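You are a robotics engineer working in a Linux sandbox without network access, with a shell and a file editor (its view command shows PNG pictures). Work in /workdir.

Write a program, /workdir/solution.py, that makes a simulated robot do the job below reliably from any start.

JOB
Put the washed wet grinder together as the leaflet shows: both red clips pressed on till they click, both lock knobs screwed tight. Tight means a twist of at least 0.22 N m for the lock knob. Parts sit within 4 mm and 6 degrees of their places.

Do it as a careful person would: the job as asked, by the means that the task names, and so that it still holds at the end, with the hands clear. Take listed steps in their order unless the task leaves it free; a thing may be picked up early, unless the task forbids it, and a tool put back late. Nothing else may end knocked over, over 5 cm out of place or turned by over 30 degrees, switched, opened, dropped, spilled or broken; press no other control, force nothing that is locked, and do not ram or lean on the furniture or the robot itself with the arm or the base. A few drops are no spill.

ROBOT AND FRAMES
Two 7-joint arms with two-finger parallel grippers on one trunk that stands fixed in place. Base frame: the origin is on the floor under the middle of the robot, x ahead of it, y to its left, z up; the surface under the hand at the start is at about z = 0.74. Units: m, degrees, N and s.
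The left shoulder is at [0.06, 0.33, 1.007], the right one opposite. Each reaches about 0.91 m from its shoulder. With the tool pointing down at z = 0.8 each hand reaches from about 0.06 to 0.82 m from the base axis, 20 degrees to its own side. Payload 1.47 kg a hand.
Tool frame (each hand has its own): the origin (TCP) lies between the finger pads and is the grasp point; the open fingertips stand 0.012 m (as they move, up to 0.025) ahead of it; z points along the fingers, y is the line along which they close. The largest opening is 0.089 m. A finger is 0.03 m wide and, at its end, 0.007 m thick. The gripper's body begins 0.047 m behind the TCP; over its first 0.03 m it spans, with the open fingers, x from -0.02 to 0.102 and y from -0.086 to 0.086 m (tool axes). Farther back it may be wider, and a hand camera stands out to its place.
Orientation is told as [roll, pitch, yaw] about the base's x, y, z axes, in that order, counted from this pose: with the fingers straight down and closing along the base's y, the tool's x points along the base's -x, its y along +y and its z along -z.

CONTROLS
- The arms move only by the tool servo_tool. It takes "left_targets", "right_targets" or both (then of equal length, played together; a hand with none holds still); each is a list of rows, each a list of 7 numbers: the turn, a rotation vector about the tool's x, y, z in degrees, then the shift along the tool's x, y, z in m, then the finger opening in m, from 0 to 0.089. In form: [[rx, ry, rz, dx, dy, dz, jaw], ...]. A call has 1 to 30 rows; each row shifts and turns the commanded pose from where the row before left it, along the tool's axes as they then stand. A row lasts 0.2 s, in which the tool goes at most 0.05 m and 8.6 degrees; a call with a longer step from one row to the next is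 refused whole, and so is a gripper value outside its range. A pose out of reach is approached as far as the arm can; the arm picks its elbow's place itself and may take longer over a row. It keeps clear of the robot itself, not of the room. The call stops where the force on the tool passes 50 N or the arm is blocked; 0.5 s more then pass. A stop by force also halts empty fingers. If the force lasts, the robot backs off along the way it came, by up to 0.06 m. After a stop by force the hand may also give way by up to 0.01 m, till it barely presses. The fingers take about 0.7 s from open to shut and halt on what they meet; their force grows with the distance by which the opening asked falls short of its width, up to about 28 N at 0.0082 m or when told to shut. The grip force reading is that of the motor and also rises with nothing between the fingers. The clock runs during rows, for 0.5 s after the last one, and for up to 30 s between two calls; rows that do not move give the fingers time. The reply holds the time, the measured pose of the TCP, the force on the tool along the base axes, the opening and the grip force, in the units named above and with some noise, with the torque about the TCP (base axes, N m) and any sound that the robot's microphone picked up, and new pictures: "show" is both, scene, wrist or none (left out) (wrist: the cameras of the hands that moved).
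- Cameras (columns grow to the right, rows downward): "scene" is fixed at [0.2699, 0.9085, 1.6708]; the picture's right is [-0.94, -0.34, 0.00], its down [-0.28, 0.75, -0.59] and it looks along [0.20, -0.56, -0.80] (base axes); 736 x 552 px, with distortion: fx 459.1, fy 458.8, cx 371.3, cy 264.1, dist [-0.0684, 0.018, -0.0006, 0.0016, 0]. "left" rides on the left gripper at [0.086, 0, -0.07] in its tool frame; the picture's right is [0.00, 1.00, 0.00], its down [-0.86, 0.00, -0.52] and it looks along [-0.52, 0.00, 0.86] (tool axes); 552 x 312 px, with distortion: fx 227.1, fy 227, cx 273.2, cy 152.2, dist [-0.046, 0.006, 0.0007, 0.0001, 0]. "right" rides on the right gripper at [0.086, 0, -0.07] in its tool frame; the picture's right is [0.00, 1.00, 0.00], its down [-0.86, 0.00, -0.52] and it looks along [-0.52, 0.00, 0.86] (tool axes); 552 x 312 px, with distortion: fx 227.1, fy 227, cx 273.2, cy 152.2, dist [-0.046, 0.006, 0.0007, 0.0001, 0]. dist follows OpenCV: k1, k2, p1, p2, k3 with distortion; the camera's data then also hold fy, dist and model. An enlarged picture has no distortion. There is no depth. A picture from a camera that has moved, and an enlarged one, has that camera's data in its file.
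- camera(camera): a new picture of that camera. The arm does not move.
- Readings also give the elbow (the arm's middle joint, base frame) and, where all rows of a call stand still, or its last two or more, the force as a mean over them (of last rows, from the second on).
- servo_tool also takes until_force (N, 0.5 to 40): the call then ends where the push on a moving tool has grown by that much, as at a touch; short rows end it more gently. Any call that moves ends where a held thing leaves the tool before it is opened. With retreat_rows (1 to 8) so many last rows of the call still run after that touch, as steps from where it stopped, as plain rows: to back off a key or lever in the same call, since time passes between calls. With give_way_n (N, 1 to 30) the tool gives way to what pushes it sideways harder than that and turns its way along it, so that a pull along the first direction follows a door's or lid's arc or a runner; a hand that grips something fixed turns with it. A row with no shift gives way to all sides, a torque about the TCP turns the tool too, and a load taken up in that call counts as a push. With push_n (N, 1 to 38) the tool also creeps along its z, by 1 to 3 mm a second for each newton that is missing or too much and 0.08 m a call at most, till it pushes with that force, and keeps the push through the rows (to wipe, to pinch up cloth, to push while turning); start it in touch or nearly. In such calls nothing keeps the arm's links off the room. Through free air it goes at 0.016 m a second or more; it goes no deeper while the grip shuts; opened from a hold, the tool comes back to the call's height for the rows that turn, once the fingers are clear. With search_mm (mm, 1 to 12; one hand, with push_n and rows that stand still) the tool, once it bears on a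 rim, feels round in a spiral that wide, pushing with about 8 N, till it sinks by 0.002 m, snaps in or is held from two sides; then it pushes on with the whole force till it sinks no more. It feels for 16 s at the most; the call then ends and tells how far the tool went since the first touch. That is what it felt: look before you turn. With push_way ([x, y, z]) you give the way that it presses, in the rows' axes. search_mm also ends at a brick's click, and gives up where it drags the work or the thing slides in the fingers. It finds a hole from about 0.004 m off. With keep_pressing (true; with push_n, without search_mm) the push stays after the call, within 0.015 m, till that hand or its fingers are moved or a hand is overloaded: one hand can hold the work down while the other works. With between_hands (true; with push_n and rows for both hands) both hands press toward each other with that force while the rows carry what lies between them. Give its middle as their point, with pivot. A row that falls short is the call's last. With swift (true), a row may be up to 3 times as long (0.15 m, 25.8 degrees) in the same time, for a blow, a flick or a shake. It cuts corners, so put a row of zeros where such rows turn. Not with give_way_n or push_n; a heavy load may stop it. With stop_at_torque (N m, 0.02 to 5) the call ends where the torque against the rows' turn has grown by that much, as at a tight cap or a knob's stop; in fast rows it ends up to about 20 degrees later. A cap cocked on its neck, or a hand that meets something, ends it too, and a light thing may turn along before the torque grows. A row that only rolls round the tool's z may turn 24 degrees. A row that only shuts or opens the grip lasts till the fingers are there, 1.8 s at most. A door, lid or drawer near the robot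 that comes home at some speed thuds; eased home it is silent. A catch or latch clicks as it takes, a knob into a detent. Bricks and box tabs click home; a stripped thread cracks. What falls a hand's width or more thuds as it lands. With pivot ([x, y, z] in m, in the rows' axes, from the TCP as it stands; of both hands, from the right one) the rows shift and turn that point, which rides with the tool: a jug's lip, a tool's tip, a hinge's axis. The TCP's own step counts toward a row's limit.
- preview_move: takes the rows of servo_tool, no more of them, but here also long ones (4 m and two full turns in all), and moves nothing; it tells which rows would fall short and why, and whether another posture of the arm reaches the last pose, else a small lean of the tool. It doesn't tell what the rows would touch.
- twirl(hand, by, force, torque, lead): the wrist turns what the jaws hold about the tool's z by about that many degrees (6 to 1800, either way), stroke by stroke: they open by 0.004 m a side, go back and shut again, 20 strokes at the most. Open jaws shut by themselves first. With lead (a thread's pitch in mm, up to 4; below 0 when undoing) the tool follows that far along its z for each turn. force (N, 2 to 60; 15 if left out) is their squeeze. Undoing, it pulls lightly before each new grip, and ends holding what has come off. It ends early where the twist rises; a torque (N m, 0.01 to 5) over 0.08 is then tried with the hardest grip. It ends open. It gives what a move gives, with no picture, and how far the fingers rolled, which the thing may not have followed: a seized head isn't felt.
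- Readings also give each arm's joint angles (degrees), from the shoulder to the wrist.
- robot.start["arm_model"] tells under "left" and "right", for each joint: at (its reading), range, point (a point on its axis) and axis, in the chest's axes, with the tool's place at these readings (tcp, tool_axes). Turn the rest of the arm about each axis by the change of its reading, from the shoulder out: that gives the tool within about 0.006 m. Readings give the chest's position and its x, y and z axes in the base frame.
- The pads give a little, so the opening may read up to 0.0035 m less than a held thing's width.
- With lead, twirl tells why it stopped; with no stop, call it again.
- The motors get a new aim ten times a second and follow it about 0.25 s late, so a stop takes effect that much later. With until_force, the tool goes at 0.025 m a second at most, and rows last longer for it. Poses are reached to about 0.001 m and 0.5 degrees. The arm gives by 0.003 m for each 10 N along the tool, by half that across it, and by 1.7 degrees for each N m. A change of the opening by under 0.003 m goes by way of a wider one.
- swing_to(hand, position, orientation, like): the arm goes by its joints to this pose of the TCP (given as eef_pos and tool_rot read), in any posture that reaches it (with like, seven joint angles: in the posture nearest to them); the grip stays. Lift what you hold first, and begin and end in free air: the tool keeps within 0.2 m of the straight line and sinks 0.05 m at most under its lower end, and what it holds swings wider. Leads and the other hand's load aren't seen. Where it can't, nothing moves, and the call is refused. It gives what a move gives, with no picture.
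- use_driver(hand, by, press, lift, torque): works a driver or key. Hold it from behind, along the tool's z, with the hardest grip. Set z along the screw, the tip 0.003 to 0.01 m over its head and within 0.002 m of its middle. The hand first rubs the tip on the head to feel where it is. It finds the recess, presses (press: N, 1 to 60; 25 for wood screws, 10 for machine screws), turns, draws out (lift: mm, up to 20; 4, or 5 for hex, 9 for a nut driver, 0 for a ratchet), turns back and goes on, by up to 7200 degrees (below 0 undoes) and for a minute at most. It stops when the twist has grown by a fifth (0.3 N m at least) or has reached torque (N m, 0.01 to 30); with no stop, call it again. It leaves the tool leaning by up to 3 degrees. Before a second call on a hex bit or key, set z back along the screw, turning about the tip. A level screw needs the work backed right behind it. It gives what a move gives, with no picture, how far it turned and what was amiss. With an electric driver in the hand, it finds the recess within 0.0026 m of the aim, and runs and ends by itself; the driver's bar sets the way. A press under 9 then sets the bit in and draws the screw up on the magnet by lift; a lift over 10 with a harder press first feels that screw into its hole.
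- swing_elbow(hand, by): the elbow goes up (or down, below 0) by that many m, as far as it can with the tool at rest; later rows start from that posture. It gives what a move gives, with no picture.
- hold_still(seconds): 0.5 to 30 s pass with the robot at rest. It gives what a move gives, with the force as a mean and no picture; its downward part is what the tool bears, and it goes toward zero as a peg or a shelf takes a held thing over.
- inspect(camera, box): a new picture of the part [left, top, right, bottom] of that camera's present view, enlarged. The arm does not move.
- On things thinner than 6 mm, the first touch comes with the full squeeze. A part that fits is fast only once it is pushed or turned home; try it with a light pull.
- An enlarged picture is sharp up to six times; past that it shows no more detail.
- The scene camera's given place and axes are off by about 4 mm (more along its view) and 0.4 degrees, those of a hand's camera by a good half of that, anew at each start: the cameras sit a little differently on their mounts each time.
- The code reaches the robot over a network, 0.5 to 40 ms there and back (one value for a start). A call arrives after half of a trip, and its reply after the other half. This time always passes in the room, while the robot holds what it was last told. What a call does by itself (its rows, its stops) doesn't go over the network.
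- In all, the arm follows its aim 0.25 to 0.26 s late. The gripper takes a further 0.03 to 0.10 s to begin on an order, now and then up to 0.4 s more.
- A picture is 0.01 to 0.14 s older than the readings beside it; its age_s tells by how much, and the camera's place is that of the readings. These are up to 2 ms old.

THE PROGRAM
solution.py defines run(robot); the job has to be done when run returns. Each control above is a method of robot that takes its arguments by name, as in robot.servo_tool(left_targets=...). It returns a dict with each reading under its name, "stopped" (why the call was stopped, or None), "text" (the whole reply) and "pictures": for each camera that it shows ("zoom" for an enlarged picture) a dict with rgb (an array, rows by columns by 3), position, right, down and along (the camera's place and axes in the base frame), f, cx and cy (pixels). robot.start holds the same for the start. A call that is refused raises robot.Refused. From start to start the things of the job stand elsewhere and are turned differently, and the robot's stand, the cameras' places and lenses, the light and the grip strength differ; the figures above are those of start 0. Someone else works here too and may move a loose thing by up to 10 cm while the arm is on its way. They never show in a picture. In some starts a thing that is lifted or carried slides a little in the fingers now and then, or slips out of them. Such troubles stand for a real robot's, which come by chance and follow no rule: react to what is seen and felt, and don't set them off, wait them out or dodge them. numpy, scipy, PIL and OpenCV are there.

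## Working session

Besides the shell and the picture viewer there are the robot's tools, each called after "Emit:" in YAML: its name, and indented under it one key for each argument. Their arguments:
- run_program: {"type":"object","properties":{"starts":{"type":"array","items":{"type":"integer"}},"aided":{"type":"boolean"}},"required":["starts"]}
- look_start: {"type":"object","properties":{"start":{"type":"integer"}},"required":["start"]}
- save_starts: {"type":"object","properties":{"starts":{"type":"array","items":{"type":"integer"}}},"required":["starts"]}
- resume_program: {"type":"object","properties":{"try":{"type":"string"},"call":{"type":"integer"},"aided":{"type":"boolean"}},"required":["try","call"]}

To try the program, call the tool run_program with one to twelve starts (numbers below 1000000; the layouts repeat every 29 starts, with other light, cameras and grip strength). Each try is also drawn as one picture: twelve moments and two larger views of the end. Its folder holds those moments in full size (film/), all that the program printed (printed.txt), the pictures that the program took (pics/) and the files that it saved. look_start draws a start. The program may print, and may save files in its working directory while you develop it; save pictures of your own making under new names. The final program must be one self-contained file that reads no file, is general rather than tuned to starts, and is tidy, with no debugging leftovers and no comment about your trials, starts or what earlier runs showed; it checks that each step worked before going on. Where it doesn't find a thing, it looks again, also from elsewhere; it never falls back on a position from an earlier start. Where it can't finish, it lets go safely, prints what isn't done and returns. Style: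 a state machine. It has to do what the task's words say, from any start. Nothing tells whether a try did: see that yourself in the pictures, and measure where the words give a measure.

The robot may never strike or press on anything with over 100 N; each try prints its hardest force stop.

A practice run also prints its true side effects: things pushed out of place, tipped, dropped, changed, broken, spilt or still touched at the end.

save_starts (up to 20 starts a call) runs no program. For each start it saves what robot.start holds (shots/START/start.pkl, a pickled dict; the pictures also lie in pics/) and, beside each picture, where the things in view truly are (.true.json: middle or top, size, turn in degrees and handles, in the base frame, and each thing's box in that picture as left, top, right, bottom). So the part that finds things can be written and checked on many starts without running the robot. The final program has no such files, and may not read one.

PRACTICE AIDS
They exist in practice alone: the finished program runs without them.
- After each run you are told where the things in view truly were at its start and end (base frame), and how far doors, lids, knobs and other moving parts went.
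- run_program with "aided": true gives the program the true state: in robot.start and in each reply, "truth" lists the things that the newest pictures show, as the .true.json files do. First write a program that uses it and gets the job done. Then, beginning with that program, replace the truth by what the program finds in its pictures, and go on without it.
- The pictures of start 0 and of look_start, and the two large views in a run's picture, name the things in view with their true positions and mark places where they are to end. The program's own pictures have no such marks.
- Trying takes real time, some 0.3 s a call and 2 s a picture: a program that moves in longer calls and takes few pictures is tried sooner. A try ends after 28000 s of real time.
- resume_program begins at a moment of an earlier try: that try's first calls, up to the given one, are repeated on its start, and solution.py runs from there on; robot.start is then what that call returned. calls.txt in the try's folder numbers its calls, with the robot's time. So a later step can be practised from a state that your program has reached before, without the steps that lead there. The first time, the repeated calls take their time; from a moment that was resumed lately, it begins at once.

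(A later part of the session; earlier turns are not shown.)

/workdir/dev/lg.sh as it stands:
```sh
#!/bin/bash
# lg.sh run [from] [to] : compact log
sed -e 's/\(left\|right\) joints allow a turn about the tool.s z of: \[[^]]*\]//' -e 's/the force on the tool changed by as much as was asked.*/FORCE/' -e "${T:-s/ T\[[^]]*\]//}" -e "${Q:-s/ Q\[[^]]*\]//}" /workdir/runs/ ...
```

```bash
cd /workdir; cat dev/tumble.py; for s in 2 3 4 5 7 8 13; do echo "=== $s"; grep -n -E "SETBACK|ERROR|PLAN|tell_rest|TUMBLE|tumble" runs/024_start$s/log.txt | cut -c1-190 | head -24; done
```

```text
TUMBLE={2:[CLIP,WIPER,KNOB,BUSH,CLIP],3:[WIPER,CLIP,STONE,KNOB,WIPER],4:[KNOB,CLIP,WIPER,COUPLER,CLIP],5:[BUSH,WIPER,CLIP,KNOB,WIPER],
        7:[STONE,WIPER,KNOB,CLIP,BUSH],8:[CLIP,KNOB,WIPER,CLIP,COUPLER],13:[WIPER,WIPER,CLIP,STONE,KNOB]}
TODO=[];_Job=Job
class TestJob(_Job):
    dropped=False;tumble=False
    @property
    def open_seats(self): return [s for s in SEATS if TODO and s.kind is TODO[0]][:1]
    def way_to_seat(self,loose):
        if self.dropped:
            log('UPRIGHT',TODO[0].name,[vs_truth(t) for t in loose]);print('upright',TODO.pop(0).name,N[0]);self.dropped=False;self.effort=0;self.planner.failed=[]
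            if not TODO: return None
            loose=self.bench.loose(TODO[0])
        self.tumble=True;best=None
        for t in loose:
            for spot in self.planner.free_spots(t)[:3]:
                T=[raised(f,0.02+0.012*(len(TODO)%3)) for f in turned(t.kind,spot,range(0,360,45),t.kind.resting(-65,0))+turned(t.kind,spot,range(0,360,45),t.kind.resting(65,0))+turned(t.kind,spot,range(0,360,45),t.kind.resting(65,90))+turned(t.kind,spot,range(0,360,45),t.kind.resting(-65,90))]
                best=cheapest([best,self.planner.best_move(self.planner.movers,t,[g for g in upright_grips(t.kind) if g.cost<1.7][::1 if t.kind.period>90 else 5],T,0.04)])
                if best: break
        return best
    def insert(self):
        if not self.tumble: return _Job.insert(self)
        hand=self.move.hand;hand.go([self.landing],0.01,until_force=7);hand.set_jaw(self.move.grip.width+0.02)
        self.tumble=False;self.dropped=True;self.move.grip=Grip(self.move.grip.frame,0.2,self.move.grip.depth,0);self.planner.failed=[]
        raise Setback('dropped')
_run=run
def run(robot):
    global Job,LAYOUTS
    class J:
        class rig: pass
    J.rig.robot=robot
    k=min(LAYOUTS,key=lambda k:layout_gap(J,k))
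    if k in TUMBLE: Job=TestJob;TODO[:]=TUMBLE[k]
    else: LAYOUTS={}
    _run(robot)
=== 2
61: PLAN 6s red clip left cost 2.7 pitch 0 RELAY from [299.0 -22.0 0.0] h111.0 l0.0 to [334.8 -60.8 51.6] h135.0 l65.0
90:!! SETBACK dropped
105:!! SETBACK the arm fell short
181: tell_rest 8.7s red clip views 4 0.80 [304.0 -48.4 13.4] h135.1 l90.0 z[0.7 0.7 0.0] up[0.0 1.0 0.0] true [310.0 -42.0 0.0] h-45.0 l0.0 tilt90
183: PLAN 6s red clip right cost 10.2 pitch 0 RELAY from [304.0 -48.4 13.4] h135.1 l90.0 to [335.4 -61.4 13.4] h-135.0 l90.0
244: tell_rest 7.8s red clip views 4 0.79 [323.9 -47.6 13.4] h45.0 l90.0 z[0.7 -0.7 0.0] up[0.0 1.0 0.0] true [330.0 -53.0 0.0] h45.0 l0.0 tilt90
246: PLAN 7s red clip left cost 12.0 pitch 0 RELAY from [323.9 -47.6 13.4] h45.0 l90.0 to [335.4 -61.4 13.4] h-135.0 l90.0
251:!! SETBACK there is no way to the red clip
256:!! SETBACK the arm fell short
307: tell_rest 9.2s red clip views 4 0.80 [323.9 -47.5 13.4] h44.7 l90.0 z[0.7 -0.7 -0.0] up[-0.0 1.0 -0.0] true [330.0 -53.0 0.0] h45.0 l0.0 tilt90
309: PLAN 9s red clip left cost 12.7 pitch 0 RELAY from [323.9 -47.5 13.4] h44.7 l90.0 to [335.4 -61.4 13.4] h-135.0 l90.0
314:!! SETBACK there is no way to the red clip
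319:!! SETBACK the arm fell short
369: tell_rest 11.0s red clip views 4 0.77 [324.1 -47.6 13.4] h43.7 l90.0 z[0.7 -0.7 -0.0] up[0.0 1.0 -0.0] true [330.0 -53.0 0.0] h45.0 l0.0 tilt90
371: PLAN 10s red clip left cost 15.9 pitch 0 RELAY from [324.1 -47.6 13.4] h43.7 l90.0 to [335.4 -61.4 13.4] h-135.0 l90.0
378:!! SETBACK there is no way to the red clip
383:!! SETBACK the arm fell short
435: tell_rest 11.6s red clip views 4 0.79 [323.9 -47.6 13.4] h44.4 l90.0 z[0.7 -0.7 -0.0] up[-0.0 1.0 -0.0] true [330.0 -53.0 0.0] h45.0 l0.0 tilt90
437: PLAN 9s red clip right cost 16.2 pitch 0 RELAY from [323.9 -47.6 13.4] h44.4 l90.0 to [338.0 -55.0 13.4] h-90.0 l90.0
503: tell_rest 11.4s red clip views 4 0.75 [337.7 -56.6 13.4] h-89.4 l90.0 z[-1.0 -0.0 -0.0] up[-0.0 1.0 -0.0] true [329.0 -56.0 0.0] h-91.0 l0.0 tilt90
505: PLAN 1s red clip right cost 10.5 pitch 38 RELAY from [337.7 -56.6 13.4] h-89.4 l90.0 to [329.0 -55.0 0.0] h30.0 l0.0
573: tell_rest 11.7s red clip views 4 0.74 [321.2 -58.4 8.3] h37.9 l90.0 z[0.9 0.5 0.0] up[-1.0 0.0 0.0] true [329.0 -54.0 0.0] h30.0 l0.0 tilt0
=== 3
57: PLAN 4s green wiper left cost 6.0 pitch 24 RELAY from [449.1 715.4 0.0] h-140.0 l0.0 to [554.0 -45.2 72.3] h135.0 l65.0
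89:!! SETBACK dropped
142: tell_rest 13.4s green wiper views 4 0.21 [567.1 -84.5 10.3] h70.9 l90.0 z[0.9 -0.3 0.0] up[-1.0 0.2 0.0] true [587.6 -89.8 -7.0] h12.0 l0.0 tilt58
224: tell_rest 17.0s green wiper views 4 0.21 [567.1 -84.8 10.3] h71.9 l90.0 z[1.0 -0.3 0.0] up[-1.0 0.2 0.0] true [587.6 -89.8 -7.0] h12.0 l0.0 tilt58
280: tell_rest 17.1s green wiper views 4 0.21 [567.1 -84.5 10.3] h71.0 l90.0 z[0.9 -0.3 0.0] up[-1.0 0.2 0.0] true [587.6 -89.8 -7.0] h12.0 l0.0 tilt58
378: tell_rest 17.6s green wiper views 4 0.12 [579.1 -52.2 10.3] h-10.2 l90.0 z[-0.2 -1.0 -0.0] up[-1.0 0.2 -0.0] true [587.6 -89.8 -7.0] h12.0 l0.0 tilt58
421: tell_rest 20.9s green wiper views 4 0.18 [566.9 -85.1 10.3] h77.6 l90.0 z[1.0 -0.2 -0.0] up[-1.0 0.2 -0.0] true [587.6 -89.8 -7.0] h12.0 l0.0 tilt58
504: tell_rest 19.9s green wiper views 4 0.23 [566.0 -83.9 10.3] h67.1 l90.0 z[0.9 -0.4 0.0] up[-1.0 0.2 0.0] true [587.6 -89.8 -7.0] h12.0 l0.0 tilt58
550: tell_rest 21.4s green wiper views 4 0.22 [567.1 -84.7 10.3] h71.7 l90.0 z[0.9 -0.3 0.0] up[-1.0 0.2 0.0] true [587.6 -89.8 -7.0] h12.0 l0.0 tilt58
609: tell_rest 17.0s green wiper views 4 0.19 [566.5 -84.3 10.3] h69.2 l90.0 z[0.9 -0.4 0.0] up[-1.0 0.2 0.0] true [587.6 -89.8 -7.0] h12.0 l0.0 tilt58
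661: tell_rest 19.0s green wiper views 4 0.19 [582.3 -53.4 10.3] h-14.7 l90.0 z[-0.3 -1.0 0.0] up[-1.0 0.2 0.0] true [587.6 -89.8 -7.0] h12.0 l0.0 tilt58
746: tell_rest 16.9s green wiper views 4 0.25 [566.0 -84.1 10.3] h67.4 l90.0 z[0.9 -0.4 0.0] up[-1.0 0.2 0.0] true [587.6 -89.8 -7.0] h12.0 l0.0 tilt58
806: tell_rest 20.7s green wiper views 4 0.24 [566.8 -84.5 10.3] h70.2 l90.0 z[0.9 -0.3 0.0] up[-1.0 0.2 0.0] true [587.6 -89.8 -7.0] h12.0 l0.0 tilt58
862: tell_rest 12.5s green wiper views 4 0.21 [566.6 -84.2 10.3] h68.9 l90.0 z[0.9 -0.4 0.0] up[-1.0 0.2 0.0] true [587.6 -89.8 -7.0] h12.0 l0.0 tilt58
907: tell_rest 16.3s green wiper views 4 0.21 [567.2 -84.4 10.3] h71.1 l90.0 z[0.9 -0.3 0.0] up[-1.0 0.2 0.0] true [587.6 -89.8 -7.0] h12.0 l0.0 tilt58
989: tell_rest 14.1s green wiper views 4 0.23 [565.9 -83.9 10.3] h67.2 l90.0 z[0.9 -0.4 -0.0] up[-1.0 0.2 -0.0] true [587.6 -89.8 -7.0] h12.0 l0.0 tilt58
1047: tell_rest 16.6s green wiper views 4 0.22 [567.2 -84.5 10.3] h71.1 l90.0 z[0.9 -0.3 0.0] up[-1.0 0.2 0.0] true [587.6 -89.8 -7.0] h12.0 l0.0 tilt58
1151: tell_rest 14.3s green wiper views 4 0.20 [582.2 -53.2 10.3] h-14.5 l90.0 z[-0.2 -1.0 0.0] up[-1.0 0.2 0.0] true [587.6 -89.8 -7.0] h12.0 l0.0 tilt58
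1194: tell_rest 16.3s green wiper views 4 0.18 [567.1 -85.0 10.3] h77.7 l90.0 z[1.0 -0.2 -0.0] up[-1.0 0.2 -0.0] true [587.6 -89.8 -7.0] h12.0 l0.0 tilt58
1247: tell_rest 13.5s green wiper views 4 0.23 [566.7 -84.8 10.3] h72.3 l90.0 z[1.0 -0.3 -0.0] up[-1.0 0.2 -0.0] true [587.6 -89.8 -7.0] h12.0 l0.0 tilt58
1291: tell_rest 16.1s green wiper views 4 0.24 [566.8 -84.7 10.3] h71.8 l90.0 z[1.0 -0.3 0.0] up[-1.0 0.2 0.0] true [587.6 -89.8 -7.0] h12.0 l0.0 tilt58
1404: tell_rest 14.0s green wiper views 4 0.25 [566.7 -84.4 10.3] h71.5 l90.0 z[0.9 -0.3 -0.0] up[-1.0 0.2 -0.0] true [587.6 -89.8 -7.0] h12.0 l0.0 tilt58
1456: tell_rest 12.1s green wiper views 4 0.18 [583.0 -53.5 10.3] h-14.2 l90.0 z[-0.2 -1.0 0.0] up[-1.0 0.2 0.0] true [587.6 -89.8 -7.0] h12.0 l0.0 tilt58
1537: tell_rest 12.9s green wiper views 4 0.21 [567.5 -84.7 10.3] h71.7 l90.0 z[0.9 -0.3 -0.0] up[-1.0 0.2 -0.0] true [587.6 -89.8 -7.0] h12.0 l0.0 tilt58
=== 4
63: PLAN 4s lock knob right cost 2.9 pitch 0 RELAY from [596.0 -314.0 0.0] h91.0 l0.0 to [359.0 68.0 55.3] h-135.0 l65.0
92:!! SETBACK dropped
148: tell_rest 6.9s lock knob views 4 0.64 [285.9 54.5 7.7] h-177.2 l50.8 z[-0.8 -0.0 0.6] up[-0.8 -0.0 0.6] true [276.0 54.0 -9.0] h107.0 l0.0 tilt50
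150: PLAN 2s lock knob left cost 5.6 pitch 29 RELAY from [285.9 54.5 7.7] h-177.2 l50.8 to [352.0 61.0 0.0] h30.0 l0.0
211: tell_rest 6.6s lock knob views 4 0.59 [361.1 65.7 -0.0] h-0.6 l0.0 z[-0.0 0.0 1.0] up[0.0 -0.0 1.0] true [360.0 65.0 0.0] h-36.0 l0.0 tilt0
214: PLAN 13s red clip left cost 5.8 pitch 12 RELAY from [307.7 127.4 -0.0] h108.5 l0.0 to [332.8 -94.8 44.1] h-135.0 l65.0
247:!! SETBACK dropped
262:!! SETBACK the arm fell short
701: PLAN 3s green wiper left cost 4.9 pitch 12 RELAY from [533.4 742.0 0.0] h-159.0 l0.0 to [551.9 -193.0 48.3] h90.0 l65.0
705:!! SETBACK there is no way to the green wiper
710:!! SETBACK the arm fell short
1192:!! ERROR Traceback (most recent call last):
1197:    if self.eyes.tell_rest(thing, self.eyes.view_round(thing)):
1202:  File "solution.py", line 1728, in tell_rest
1659:!! ERROR Traceback (most recent call last):
1664:    if self.eyes.tell_rest(thing, self.eyes.view_round(thing)):
1669:  File "solution.py", line 1728, in tell_rest
2126:!! ERROR Traceback (most recent call last):
2131:    if self.eyes.tell_rest(thing, self.eyes.view_round(thing)):
2136:  File "solution.py", line 1728, in tell_rest
2593:!! ERROR Traceback (most recent call last):
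2598:    if self.eyes.tell_rest(thing, self.eyes.view_round(thing)):
2603:  File "solution.py", line 1728, in tell_rest
3060:!! ERROR Traceback (most recent call last):
=== 5
62: PLAN 1s white bush right cost 2.7 pitch 0 RELAY from [298.0 245.0 0.0] h-84.0 l0.0 to [346.8 53.8 54.0] h-135.0 l65.0
93:!! SETBACK dropped
144: tell_rest 3.4s white bush views 4 0.58 [324.2 11.2 11.0] h-179.9 l90.0 z[-1.0 0.0 0.0] up[-1.0 0.0 0.0] true [318.0 11.0 -4.0] h-91.0 l0.0 tilt90
146: PLAN 1s white bush left cost 11.8 pitch 52 RELAY from [324.2 11.2 11.0] h-179.9 l90.0 to [343.0 50.0 8.6] h30.0 l0.0
201: tell_rest 3.6s white bush views 4 0.87 [344.4 51.3 -0.0] h4.9 l0.0 z[-0.0 0.0 1.0] up[0.0 -0.0 1.0] true [344.0 51.0 0.0] h142.0 l0.0 tilt180
204: PLAN 2s green wiper left cost 3.4 pitch 0 RELAY from [436.6 702.9 0.0] h-85.0 l0.0 to [563.4 -85.2 60.3] h135.0 l65.0
232:!! SETBACK dropped
291: tell_rest 16.8s green wiper views 4 0.50 [577.6 -152.2 7.9] h56.5 l90.0 z[0.8 -0.6 0.0] up[-0.0 1.0 0.0] true [605.3 -171.7 0.0] h57.0 l0.0 tilt90
293: PLAN 1s green wiper right cost 7.6 pitch 38 RELAY from [577.6 -152.2 7.9] h56.5 l90.0 to [540.6 -87.9 0.0] h-150.0 l0.0
324:!! SETBACK the green wiper met nothing at its place
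365: tell_rest 19.2s green wiper views 4 0.51 [591.0 -158.3 7.9] h59.0 l90.0 z[0.9 -0.5 -0.0] up[0.0 1.0 -0.0] true [618.7 -177.5 0.0] h59.0 l0.0 tilt90
367: PLAN 1s green wiper right cost 11.4 pitch 38 RELAY from [591.0 -158.3 7.9] h59.0 l90.0 to [540.6 -87.9 0.0] h-150.0 l0.0
398:!! SETBACK the green wiper met nothing at its place
413:!! SETBACK the arm fell short
419:!! SETBACK there is no way to carry the green wiper
424:!! SETBACK there is no way to carry the green wiper
429:!! SETBACK there is no way to carry the green wiper
434:!! SETBACK there is no way to carry the green wiper
439:!! SETBACK there is no way to carry the green wiper
444:!! SETBACK there is no way to carry the green wiper
449:!! SETBACK there is no way to carry the green wiper
454:!! SETBACK there is no way to carry the green wiper
459:!! SETBACK there is no way to carry the green wiper
464:!! SETBACK there is no way to carry the green wiper
=== 7
63: PLAN 7s roller stone left cost 3.6 pitch 12 RELAY from [421.0 -246.0 0.0] h-157.0 l0.0 to [415.9 -200.1 64.2] h-135.0 l65.0
94:!! SETBACK dropped
150: tell_rest 5.8s roller stone views 4 0.47 [413.4 -208.8 20.7] h-139.9 l68.1 z[-0.7 -0.6 0.4] up[-0.9 -0.0 0.4] true [394.0 -225.0 -11.0] h-141.0 l0.0 tilt71
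152: PLAN 12s roller stone right cost 7.8 pitch 0 RELAY from [413.4 -208.8 20.7] h-139.9 l68.1 to [398.0 -192.0 20.7] h-90.0 l68.1
170:!! SETBACK stopped in row 9 (right hand): the held thing left the tool; the commanded pose is now the measured one
224: tell_rest 6.3s roller stone views 4 0.53 [366.7 -176.6 0.0] h-57.8 l0.0 z[-0.0 0.0 1.0] up[0.0 -0.0 1.0] true [367.0 -177.0 -5.0] h-58.0 l0.0 tilt77
227: PLAN 7s green wiper left cost 4.2 pitch 0 RELAY from [299.9 879.2 0.0] h136.0 l0.0 to [293.4 71.8 60.3] h135.0 l65.0
259:!! SETBACK dropped
312: tell_rest 16.7s green wiper views 4 0.63 [328.2 65.6 8.8] h-176.3 l90.0 z[-1.0 -0.0 -0.0] up[1.0 0.0 -0.0] true [319.2 71.4 0.0] h92.0 l0.0 tilt90
314: PLAN 2s green wiper right cost 10.6 pitch 52 RELAY from [328.2 65.6 8.8] h-176.3 l90.0 to [282.3 65.1 0.0] h150.0 l0.0
384: tell_rest 19.4s green wiper views 4 0.71 [281.4 65.0 -0.0] h147.7 l0.0 z[0.0 0.0 1.0] up[-0.0 0.0 1.0] true [282.7 64.3 0.0] h147.0 l0.0 tilt0
387: PLAN 19s lock knob right cost 3.6 pitch 0 RELAY from [417.4 -117.4 0.0] h127.0 l0.0 to [391.0 -86.0 31.3] h-135.0 l65.0
423:!! SETBACK dropped
475: tell_rest 9.0s lock knob views 4 0.58 [385.9 -103.2 15.7] h128.0 l90.0 z[0.6 -0.8 -0.0] up[-1.0 0.0 -0.0] true [393.0 -112.0 -6.0] h-141.0 l0.0 tilt90
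477: PLAN 10s lock knob left cost 10.9 pitch 0 RELAY from [385.9 -103.2 15.7] h128.0 l90.0 to [415.2 -110.2 15.7] h134.7 l90.0
538: tell_rest 8.5s lock knob views 4 0.59 [416.5 -109.5 15.7] h134.4 l90.0 z[0.7 -0.7 -0.0] up[-1.0 0.0 -0.0] true [425.0 -118.0 -6.0] h-135.0 l0.0 tilt90
540: PLAN 2s lock knob right cost 7.8 pitch 52 RELAY from [416.5 -109.5 15.7] h134.4 l90.0 to [423.0 -118.0 0.6] h-180.0 l0.0
596: tell_rest 10.4s lock knob views 4 0.63 [424.1 -117.0 0.6] h179.7 l0.0 z[-0.0 -0.0 1.0] up[-0.0 -0.0 1.0] true [425.0 -117.0 0.0] h158.0 l0.0 tilt0
599: PLAN 11s red clip right cost 4.7 pitch 12 RELAY from [226.7 149.9 -0.0] h14.7 l0.0 to [342.2 12.8 51.6] h-45.0 l65.0
627:!! SETBACK dropped
679: tell_rest 7.8s red clip views 3 0.77 [388.9 -37.3 8.3] h-57.2 l90.0 z[-1.0 0.0 -0.0] up[-1.0 0.0 -0.0] true [381.0 -38.0 0.0] h-176.0 l0.0 tilt90
681:!! SETBACK no way was found to grip the red clip
715:!! SETBACK no way was found to grip the red clip
748:!! SETBACK no way was found to grip the red clip
=== 8
61: PLAN 4s red clip right cost 2.9 pitch 0 RELAY from [402.0 123.0 0.0] h-15.0 l0.0 to [532.2 2.8 51.6] h-45.0 l65.0
90:!! SETBACK dropped
139: tell_rest 3.0s red clip views 2 0.78 [630.8 -36.1 17.5] h-178.8 l180.0 z[-0.0 -0.0 -1.0] up[0.0 -0.0 -1.0] true [632.0 -37.0 0.0] h-178.0 l0.0 tilt180
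141: PLAN 1s red clip right cost 6.5 pitch 52 RELAY from [630.8 -36.1 17.5] h-178.8 l180.0 to [545.8 -7.5 13.4] h60.0 l90.0
197: tell_rest 7.4s red clip views 4 0.79 [545.9 -7.7 13.4] h-120.3 l90.0 z[-0.9 0.5 0.0] up[-0.0 1.0 0.0] true [539.0 -4.0 0.0] h60.0 l0.0 tilt90
199: PLAN 6s red clip right cost 12.2 pitch 0 RELAY from [545.9 -7.7 13.4] h-120.3 l90.0 to [531.6 3.4 13.4] h45.0 l90.0
258: tell_rest 9.0s red clip views 4 0.79 [530.2 3.5 13.4] h45.5 l90.0 z[0.7 -0.7 0.0] up[-0.0 1.0 0.0] true [537.0 -3.0 0.0] h-135.0 l0.0 tilt90
260: PLAN 1s red clip right cost 6.5 pitch 52 RELAY from [530.2 3.5 13.4] h45.5 l90.0 to [538.0 -3.0 0.0] h-120.0 l0.0
319: tell_rest 8.4s red clip views 4 0.77 [534.6 -10.4 8.3] h122.2 l90.0 z[0.5 0.9 0.0] up[-1.0 0.0 0.0] true [540.0 -4.0 0.0] h60.0 l0.0 tilt0
321: PLAN 9s red clip right cost 13.1 pitch 0 RELAY from [534.6 -10.4 8.3] h122.2 l90.0 to [531.6 3.4 8.4] h16.6 l90.0
380: tell_rest 11.2s red clip views 4 0.74 [542.6 -8.9 8.4] h-175.2 l90.0 z[-0.7 0.7 0.0] up[-1.0 0.0 0.0] true [537.0 -4.0 0.0] h-45.0 l0.0 tilt0
382: PLAN 9s red clip right cost 11.9 pitch 0 RELAY from [542.6 -8.9 8.4] h-175.2 l90.0 to [531.6 3.4 8.4] h2.8 l90.0
418:!! SETBACK the red clip met nothing at its place
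427:!! SETBACK stopped in row 3 (right hand): the force on the tool passed its limit at 50 N (the readings are from after the stop); the commanded pose is now the measured one
436:!! SETBACK stopped in row 2 (right hand): the force on the tool changed by as much as was asked; the commanded pose now lies on the row's line, as far along as the tool got
442:!! SETBACK stopped in row 9 (right hand): the force on the tool passed its limit at 74 N (the readings are from after the stop); the commanded pose is now the measured one
448:!! SETBACK stopped in row 7 (right hand): the force on the tool passed its limit at 50 N (the readings are from after the stop); the commanded pose is now the measured one
454:!! SETBACK stopped in row 6 (right hand): the force on the tool passed its limit at 50 N (the readings are from after the stop); the commanded pose is now the measured one
460:!! SETBACK stopped in row 6 (right hand): the force on the tool passed its limit at 50 N (the readings are from after the stop); the commanded pose is now the measured one
466:!! SETBACK stopped in row 7 (right hand): the force on the tool passed its limit at 59 N (the readings are from after the stop); the commanded pose is now the measured one
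472:!! SETBACK stopped in row 7 (right hand): the force on the tool passed its limit at 50 N (the readings are from after the stop); the commanded pose is now the measured one
=== 13
58: PLAN 4s green wiper left cost 5.0 pitch 12 RELAY from [484.7 811.5 0.0] h-174.0 l0.0 to [558.8 -167.4 72.3] h45.0 l65.0
90:!! SETBACK dropped
148: tell_rest 14.3s green wiper views 4 0.65 [559.9 -165.8 11.8] h94.9 l90.0 z[-1.0 -0.1 0.0] up[0.7 -0.7 0.0] true [550.4 -160.9 -16.0] h95.0 l0.0 tilt90
150: PLAN 1s green wiper left cost 10.3 pitch 38 RELAY from [559.9 -165.8 11.8] h94.9 l90.0 to [533.8 -140.0 0.0] h-105.7 l0.0
220: tell_rest 16.2s green wiper views 4 0.69 [533.3 -139.3 -0.0] h-106.1 l0.0 z[0.0 0.0 1.0] up[0.0 -0.0 1.0] true [533.8 -138.9 0.0] h-106.0 l0.0 tilt0
223: PLAN 4s green wiper left cost 3.1 pitch 0 RELAY from [443.1 724.2 0.0] h32.0 l0.0 to [458.8 -292.4 60.3] h45.0 l65.0
256:!! SETBACK dropped
322: tell_rest 18.1s green wiper views 4 0.70 [386.3 -345.3 10.3] h-118.5 l90.0 z[-0.9 0.5 0.0] up[-1.0 0.2 0.0] true [353.8 -336.0 -8.0] h-118.0 l0.0 tilt90
324: PLAN 1s green wiper left cost 7.8 pitch 52 RELAY from [386.3 -345.3 10.3] h-118.5 l90.0 to [442.5 -284.2 0.1] h12.1 l0.0
344:!! SETBACK there is no way to carry the green wiper
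362:!! SETBACK the green wiper met nothing at its place
370:!! SETBACK the arm fell short
376:!! SETBACK the arm fell short
382:!! SETBACK the arm fell short
388:!! SETBACK the arm fell short
394:!! SETBACK the arm fell short
400:!! SETBACK the arm fell short
406:!! SETBACK the arm fell short
412:!! SETBACK the arm fell short
418:!! SETBACK the arm fell short
424:!! SETBACK the arm fell short
431:!! SETBACK the arm fell short
438:!! SETBACK the arm fell short
```

```bash
cd /workdir; export Q="s/xxx//" W=330; dev/lg.sh 024_start2 88 112;  dev/lg.sh 024_start2 244 260; echo; dev/lg.sh 024_start4 246 275
```

```text
  83 t113 servo l n3 {'until_force': 7} p[316.3 -41.1 63.4] F[0.2 0.1 0.0] w27.0 g27 Q[88.3 41.6 -22.2 158.6 15.6 -74.3 22.3] 
  84 t114 servo l n1  p[316.3 -41.1 63.4] F[-0.1 0.5 0.7] w46.5 g0 Q[88.3 41.6 -22.2 158.6 15.6 -74.3 22.3] 
!! SETBACK dropped
 shortfall 0.1
== recover #9 n84 real 201 cpu 17
  85 t115 servo l n3  p[316.3 -41.1 63.4] F[-0.2 0.5 -0.1] w46.5 g0 Q[88.3 41.6 -22.2 158.6 15.6 -74.3 22.3] 
  86 t116 servo l n1  p[316.3 -41.1 63.4] F[0.2 0.1 -0.4] w89.0 g0 Q[88.3 41.6 -22.2 158.6 15.6 -74.3 22.3] 
  87 t118 servo l n5 {'until_force': 10} p[317.4 -40.9 85.9] F[-0.6 0.0 -0.1] w89.0 g0 Q[89.0 35.2 -23.5 161.0 14.9 -71.2 19.6] 
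  88 t119 servo l n4  p[316.5 -40.8 117.3] F[-0.1 -0.2 0.6] w89.0 g0 Q[90.8 25.8 -25.1 163.8 15.7 -65.9 14.8] 
== search #10 n88 real 206 cpu 17
  89 t122 servo l n8  p[414.7 88.8 286.2] F[-0.1 -0.2 -0.5] w89.0 g0 Q[87.8 -29.3 -31.6 140.3 115.7 -30.9 -113.6] 
  90 t123 swing l n0 {'by': 0.15} p[414.6 88.5 286.0] F[-0.4 -0.3 -0.6] w89.0 g0 Q[80.2 -26.8 -26.5 139.0 122.4 -27.6 -119.5] left hand out of reach, approached as far as the arm can: row 1
  91 t124 servo l n3  p[434.5 144.4 294.6] F[0.3 0.1 -0.1] w89.0 g0 Q[87.0 -31.7 -39.8 132.5 130.3 -37.0 -135.5] 
  92 t125 swing l n0 {'by': 0.15} p[435.3 144.3 295.3] F[-0.8 0.4 0.1] w89.0 g0 Q[68.1 -24.3 -30.6 128.9 151.8 -30.8 -156.7] left hand out of reach, approached as far as the arm can: row 1
  93 t127 servo l n8  p[427.5 413.2 332.6] F[0.6 0.0 0.2] w89.0 g0 Q[89.3 -44.6 -63.0 105.9 136.5 -79.5 -162.5] 
  94 t128 swing l n0 {'by': 0.15} p[427.2 413.2 332.5] F[-0.6 0.0 0.2] w89.0 g0 Q[82.4 -34.5 -66.8 104.3 147.1 -73.4 -172.7] left hand out of reach, approached as far as the arm can: row 1
  95 t130 servo l n6  p[342.7 534.6 354.2] F[-1.6 -0.6 0.5] w89.0 g0 Q[78.2 -40.0 -72.2 95.4 141.8 -94.7 -175.5] left hand out of reach, approached as far as the arm can: row 5 (row 5: joint 6, 7 at its end (1 is at the shoulder); short by 0.012 m and 2.0 degrees)
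!! SETBACK the arm fell short

    black coupler 1.00 [310.0 290.0 0.0] h-78.0 l0.0 true [310.0 290.0 0.0] h-78.0 l0.0 tilt0
    grinder drum 1.00 [383.0 450.0 0.0] h-96.0 l0.0 true [383.0 450.0 0.0] h-96.0 l0.0 tilt0
    white bush 1.00 [284.0 112.0 0.0] h-81.0 l0.0 true [284.0 112.0 0.0] h-81.0 l0.0 tilt0
    roller cradle 1.00 [349.0 -202.0 0.0] h-89.0 l0.0 true [349.0 -202.0 0.0] h-89.0 l0.0 tilt0
    roller stone 1.00 [476.0 -84.0 0.0] h88.0 l0.0 true [476.0 -84.0 0.0] h88.0 l0.0 tilt0
    green wiper 1.00 [655.0 652.2 0.0] h-64.0 l0.0 true [655.0 652.2 0.0] h-64.0 l0.0 tilt0
 tell_rest 7.8s red clip views 4 0.79 [323.9 -47.6 13.4] h45.0 l90.0 z[0.7 -0.7 0.0] up[0.0 1.0 0.0] true [330.0 -53.0 0.0] h45.0 l0.0 tilt90
== choose #27 n188 real 445 cpu 55
 PLAN 7s red clip left cost 12.0 pitch 0 RELAY from [323.9 -47.6 13.4] h45.0 l90.0 to [335.4 -61.4 13.4] h-135.0 l90.0
== approach #28 n188 real 453 cpu 62
  189 t285 servo r n26  p[330.1 -379.8 401.4] F[-0.2 -0.2 0.0] w88.7 g0 Q[3.8 -37.6 -8.5 120.7 -5.2 96.4 -3.6] 
  190 t286 servo l n1  p[343.3 534.5 354.7] F[-0.1 0.1 -0.3] w36.0 g0 Q[78.5 -40.2 -72.2 95.4 141.6 -94.9 -175.3] 
  191 t287 swing l n0 {'by': 0.15} p[343.3 534.5 354.7] F[-0.1 0.8 0.1] w36.0 g0 Q[78.5 -40.2 -72.2 95.4 141.6 -94.9 -175.3] left hand out of reach, approached as far as the arm can: row 1
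!! SETBACK there is no way to the red clip
== recover #29 n191 real 473 cpu 64
  192 t290 servo l n3  p[343.3 534.5 354.7] F[-0.6 -0.7 0.5] w36.0 g0 Q[78.5 -40.2 -72.2 95.4 141.6 -94.9 -175.3] 
  193 t290 servo l n1  p[343.3 534.5 354.7] F[0.8 -0.1 0.2] w36.0 g0 Q[78.5 -40.2 -72.2 95.4 141.6 -94.9 -175.3] 
  194 t291 servo l n6 {'until_force': 10} p[342.8 532.5 357.4] F[-0.2 -0.5 0.3] w36.0 g0 Q[77.9 -40.0 -71.3 95.5 141.7 -94.8 -175.1] left hand out of reach, approached as far as the arm can: row 2 (row 2: joint 6, 7 at its end (1 is at the shoulder); short by 0.006 m and 0.0 degrees)
!! SETBACK the arm fell short
== recover #30 n194 real 477 cpu 64
== search #31 n194 real 477 cpu 64
  195 t292 swing l n0 {'by': 0.15} p[342.8 532.5 357.3] F[-0.1 0.2 -0.4] w36.0 g0 Q[77.9 -40.0 -71.3 95.5 141.7 -94.8 -175.1] left hand out of reach, approached as far as the arm can: row 1
  196 t293 swing l n0 {'by': 0.15} p[342.8 532.5 357.3] F[-0.3 0.4 0.8] w36.0 g0 Q[77.9 -40.0 -71.3 95.5 141.7 -94.8 -175.1] left hand out of reach, approached as far as the arm can: row 1

  200 t298 servo l n1  p[312.8 -74.5 61.8] F[0.3 -0.5 -0.7] w37.4 g0 Q[98.0 32.8 -29.5 155.6 14.5 -51.9 20.8] 
!! SETBACK dropped
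 shortfall 0.5
== recover #32 n200 real 477 cpu 52
  201 t299 servo l n3  p[312.7 -74.5 61.8] F[0.9 0.1 0.4] w37.4 g0 Q[98.0 32.8 -29.5 155.6 14.5 -51.9 20.8] 
  202 t300 servo l n1  p[312.7 -74.4 61.8] F[-0.5 1.1 0.4] w88.6 g0 Q[98.0 32.8 -29.5 155.6 14.5 -51.9 20.8] 
  203 t302 servo l n6 {'until_force': 10} p[312.9 -74.4 87.4] F[0.3 -0.5 -0.2] w88.6 g0 Q[100.4 26.0 -31.6 157.3 16.4 -47.9 16.3] 
  204 t303 servo l n4  p[312.0 -74.4 116.5] F[0.8 -0.7 -0.1] w88.6 g0 Q[104.1 18.1 -34.2 158.6 20.9 -43.2 9.4] 
== search #33 n204 real 481 cpu 52
  205 t305 servo l n7  p[384.0 2.7 277.0] F[0.3 -0.1 0.1] w88.6 g0 Q[113.8 -20.1 -44.7 133.3 112.0 -35.5 -103.6] 
  206 t306 swing l n0 {'by': 0.15} p[384.4 3.0 277.0] F[0.6 0.0 1.0] w88.6 g0 Q[101.6 -16.4 -35.5 131.9 119.1 -31.2 -109.3] left hand out of reach, approached as far as the arm can: row 1
  207 t308 servo l n4  p[415.5 55.5 285.7] F[-0.1 0.2 -0.2] w88.6 g0 Q[105.8 -21.8 -46.8 127.1 127.7 -37.2 -125.2] 
  208 t309 swing l n0 {'by': 0.15} p[415.6 55.0 285.9] F[0.0 0.1 0.1] w88.6 g0 Q[94.2 -17.5 -39.5 125.4 137.6 -33.5 -134.2] left hand out of reach, approached as far as the arm can: row 1
  209 t311 servo l n7  p[465.3 281.9 316.2] F[-0.2 -0.4 0.6] w88.6 g0 Q[100.7 -36.1 -64.4 110.1 138.4 -64.7 -156.0] 
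  210 t312 swing l n0 {'by': 0.15} p[465.4 281.7 315.9] F[-0.3 -1.1 0.7] w88.6 g0 Q[89.7 -23.0 -66.2 107.9 155.6 -57.7 -171.8] left hand out of reach, approached as far as the arm can: row 1
  211 t314 servo l n9  p[348.5 531.9 355.1] F[0.3 -0.3 0.8] w88.6 g0 Q[79.4 -40.3 -72.3 95.1 141.6 -94.7 -175.6] left hand out of reach, approached as far as the arm can: row 8 (row 8: joint 6, 7 at its end (1 is at the shoulder); short by 0.018 m and 2.0 degrees)
!! SETBACK the arm fell short

    black coupler 1.00 [316.0 295.0 0.0] h4.0 l0.0 true [316.0 295.0 0.0] h4.0 l0.0 tilt0
    grinder drum 1.00 [384.0 467.0 0.0] h-98.0 l0.0 true [384.0 467.0 0.0] h-98.0 l0.0 tilt0
    white bush 0.88 [339.1 184.3 -0.0] h-92.0 l0.0 true [338.0 184.0 0.0] h-92.0 l0.0 tilt0
    roller cradle 1.00 [338.0 -214.0 0.0] h-91.0 l0.0 true [338.0 -214.0 0.0] h-91.0 l0.0 tilt0
    roller stone 1.00 [462.0 -119.0 0.0] h-89.0 l0.0 true [462.0 -119.0 0.0] h-89.0 l0.0 tilt0
    green wiper 1.00 [585.0 669.6 0.0] h-21.0 l0.0 true [585.0 669.6 0.0] h-21.0 l0.0 tilt0
    roller stone 0.55 [326.0 -14.7 -0.0] h-34.5 l0.0 true [325.0 -15.0 0.0] h-35.0 l0.0 tilt0
    green wiper 1.00 [533.4 742.0 0.0] h-159.0 l0.0 true [533.4 742.0 0.0] h-159.0 l0.0 tilt0
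    drum lid 1.00 [626.0 471.0 0.0] h-90.0 l0.0 true [626.0 471.0 0.0] h-90.0 l0.0 tilt0
    lock arm 1.00 [588.9 -134.9 0.0] h-16.0 l0.0 true [588.9 -134.9 0.0] h-16.0 l0.0 tilt0
    red clip 0.87 [387.6 -95.3 -0.0] h-75.6 l0.0 true [387.0 -95.0 0.0] h-76.0 l0.0 tilt0
    lock knob 1.00 [478.0 -238.0 0.0] h-20.0 l0.0 true [478.0 -238.0 0.0] h-20.0 l0.0 tilt0
```

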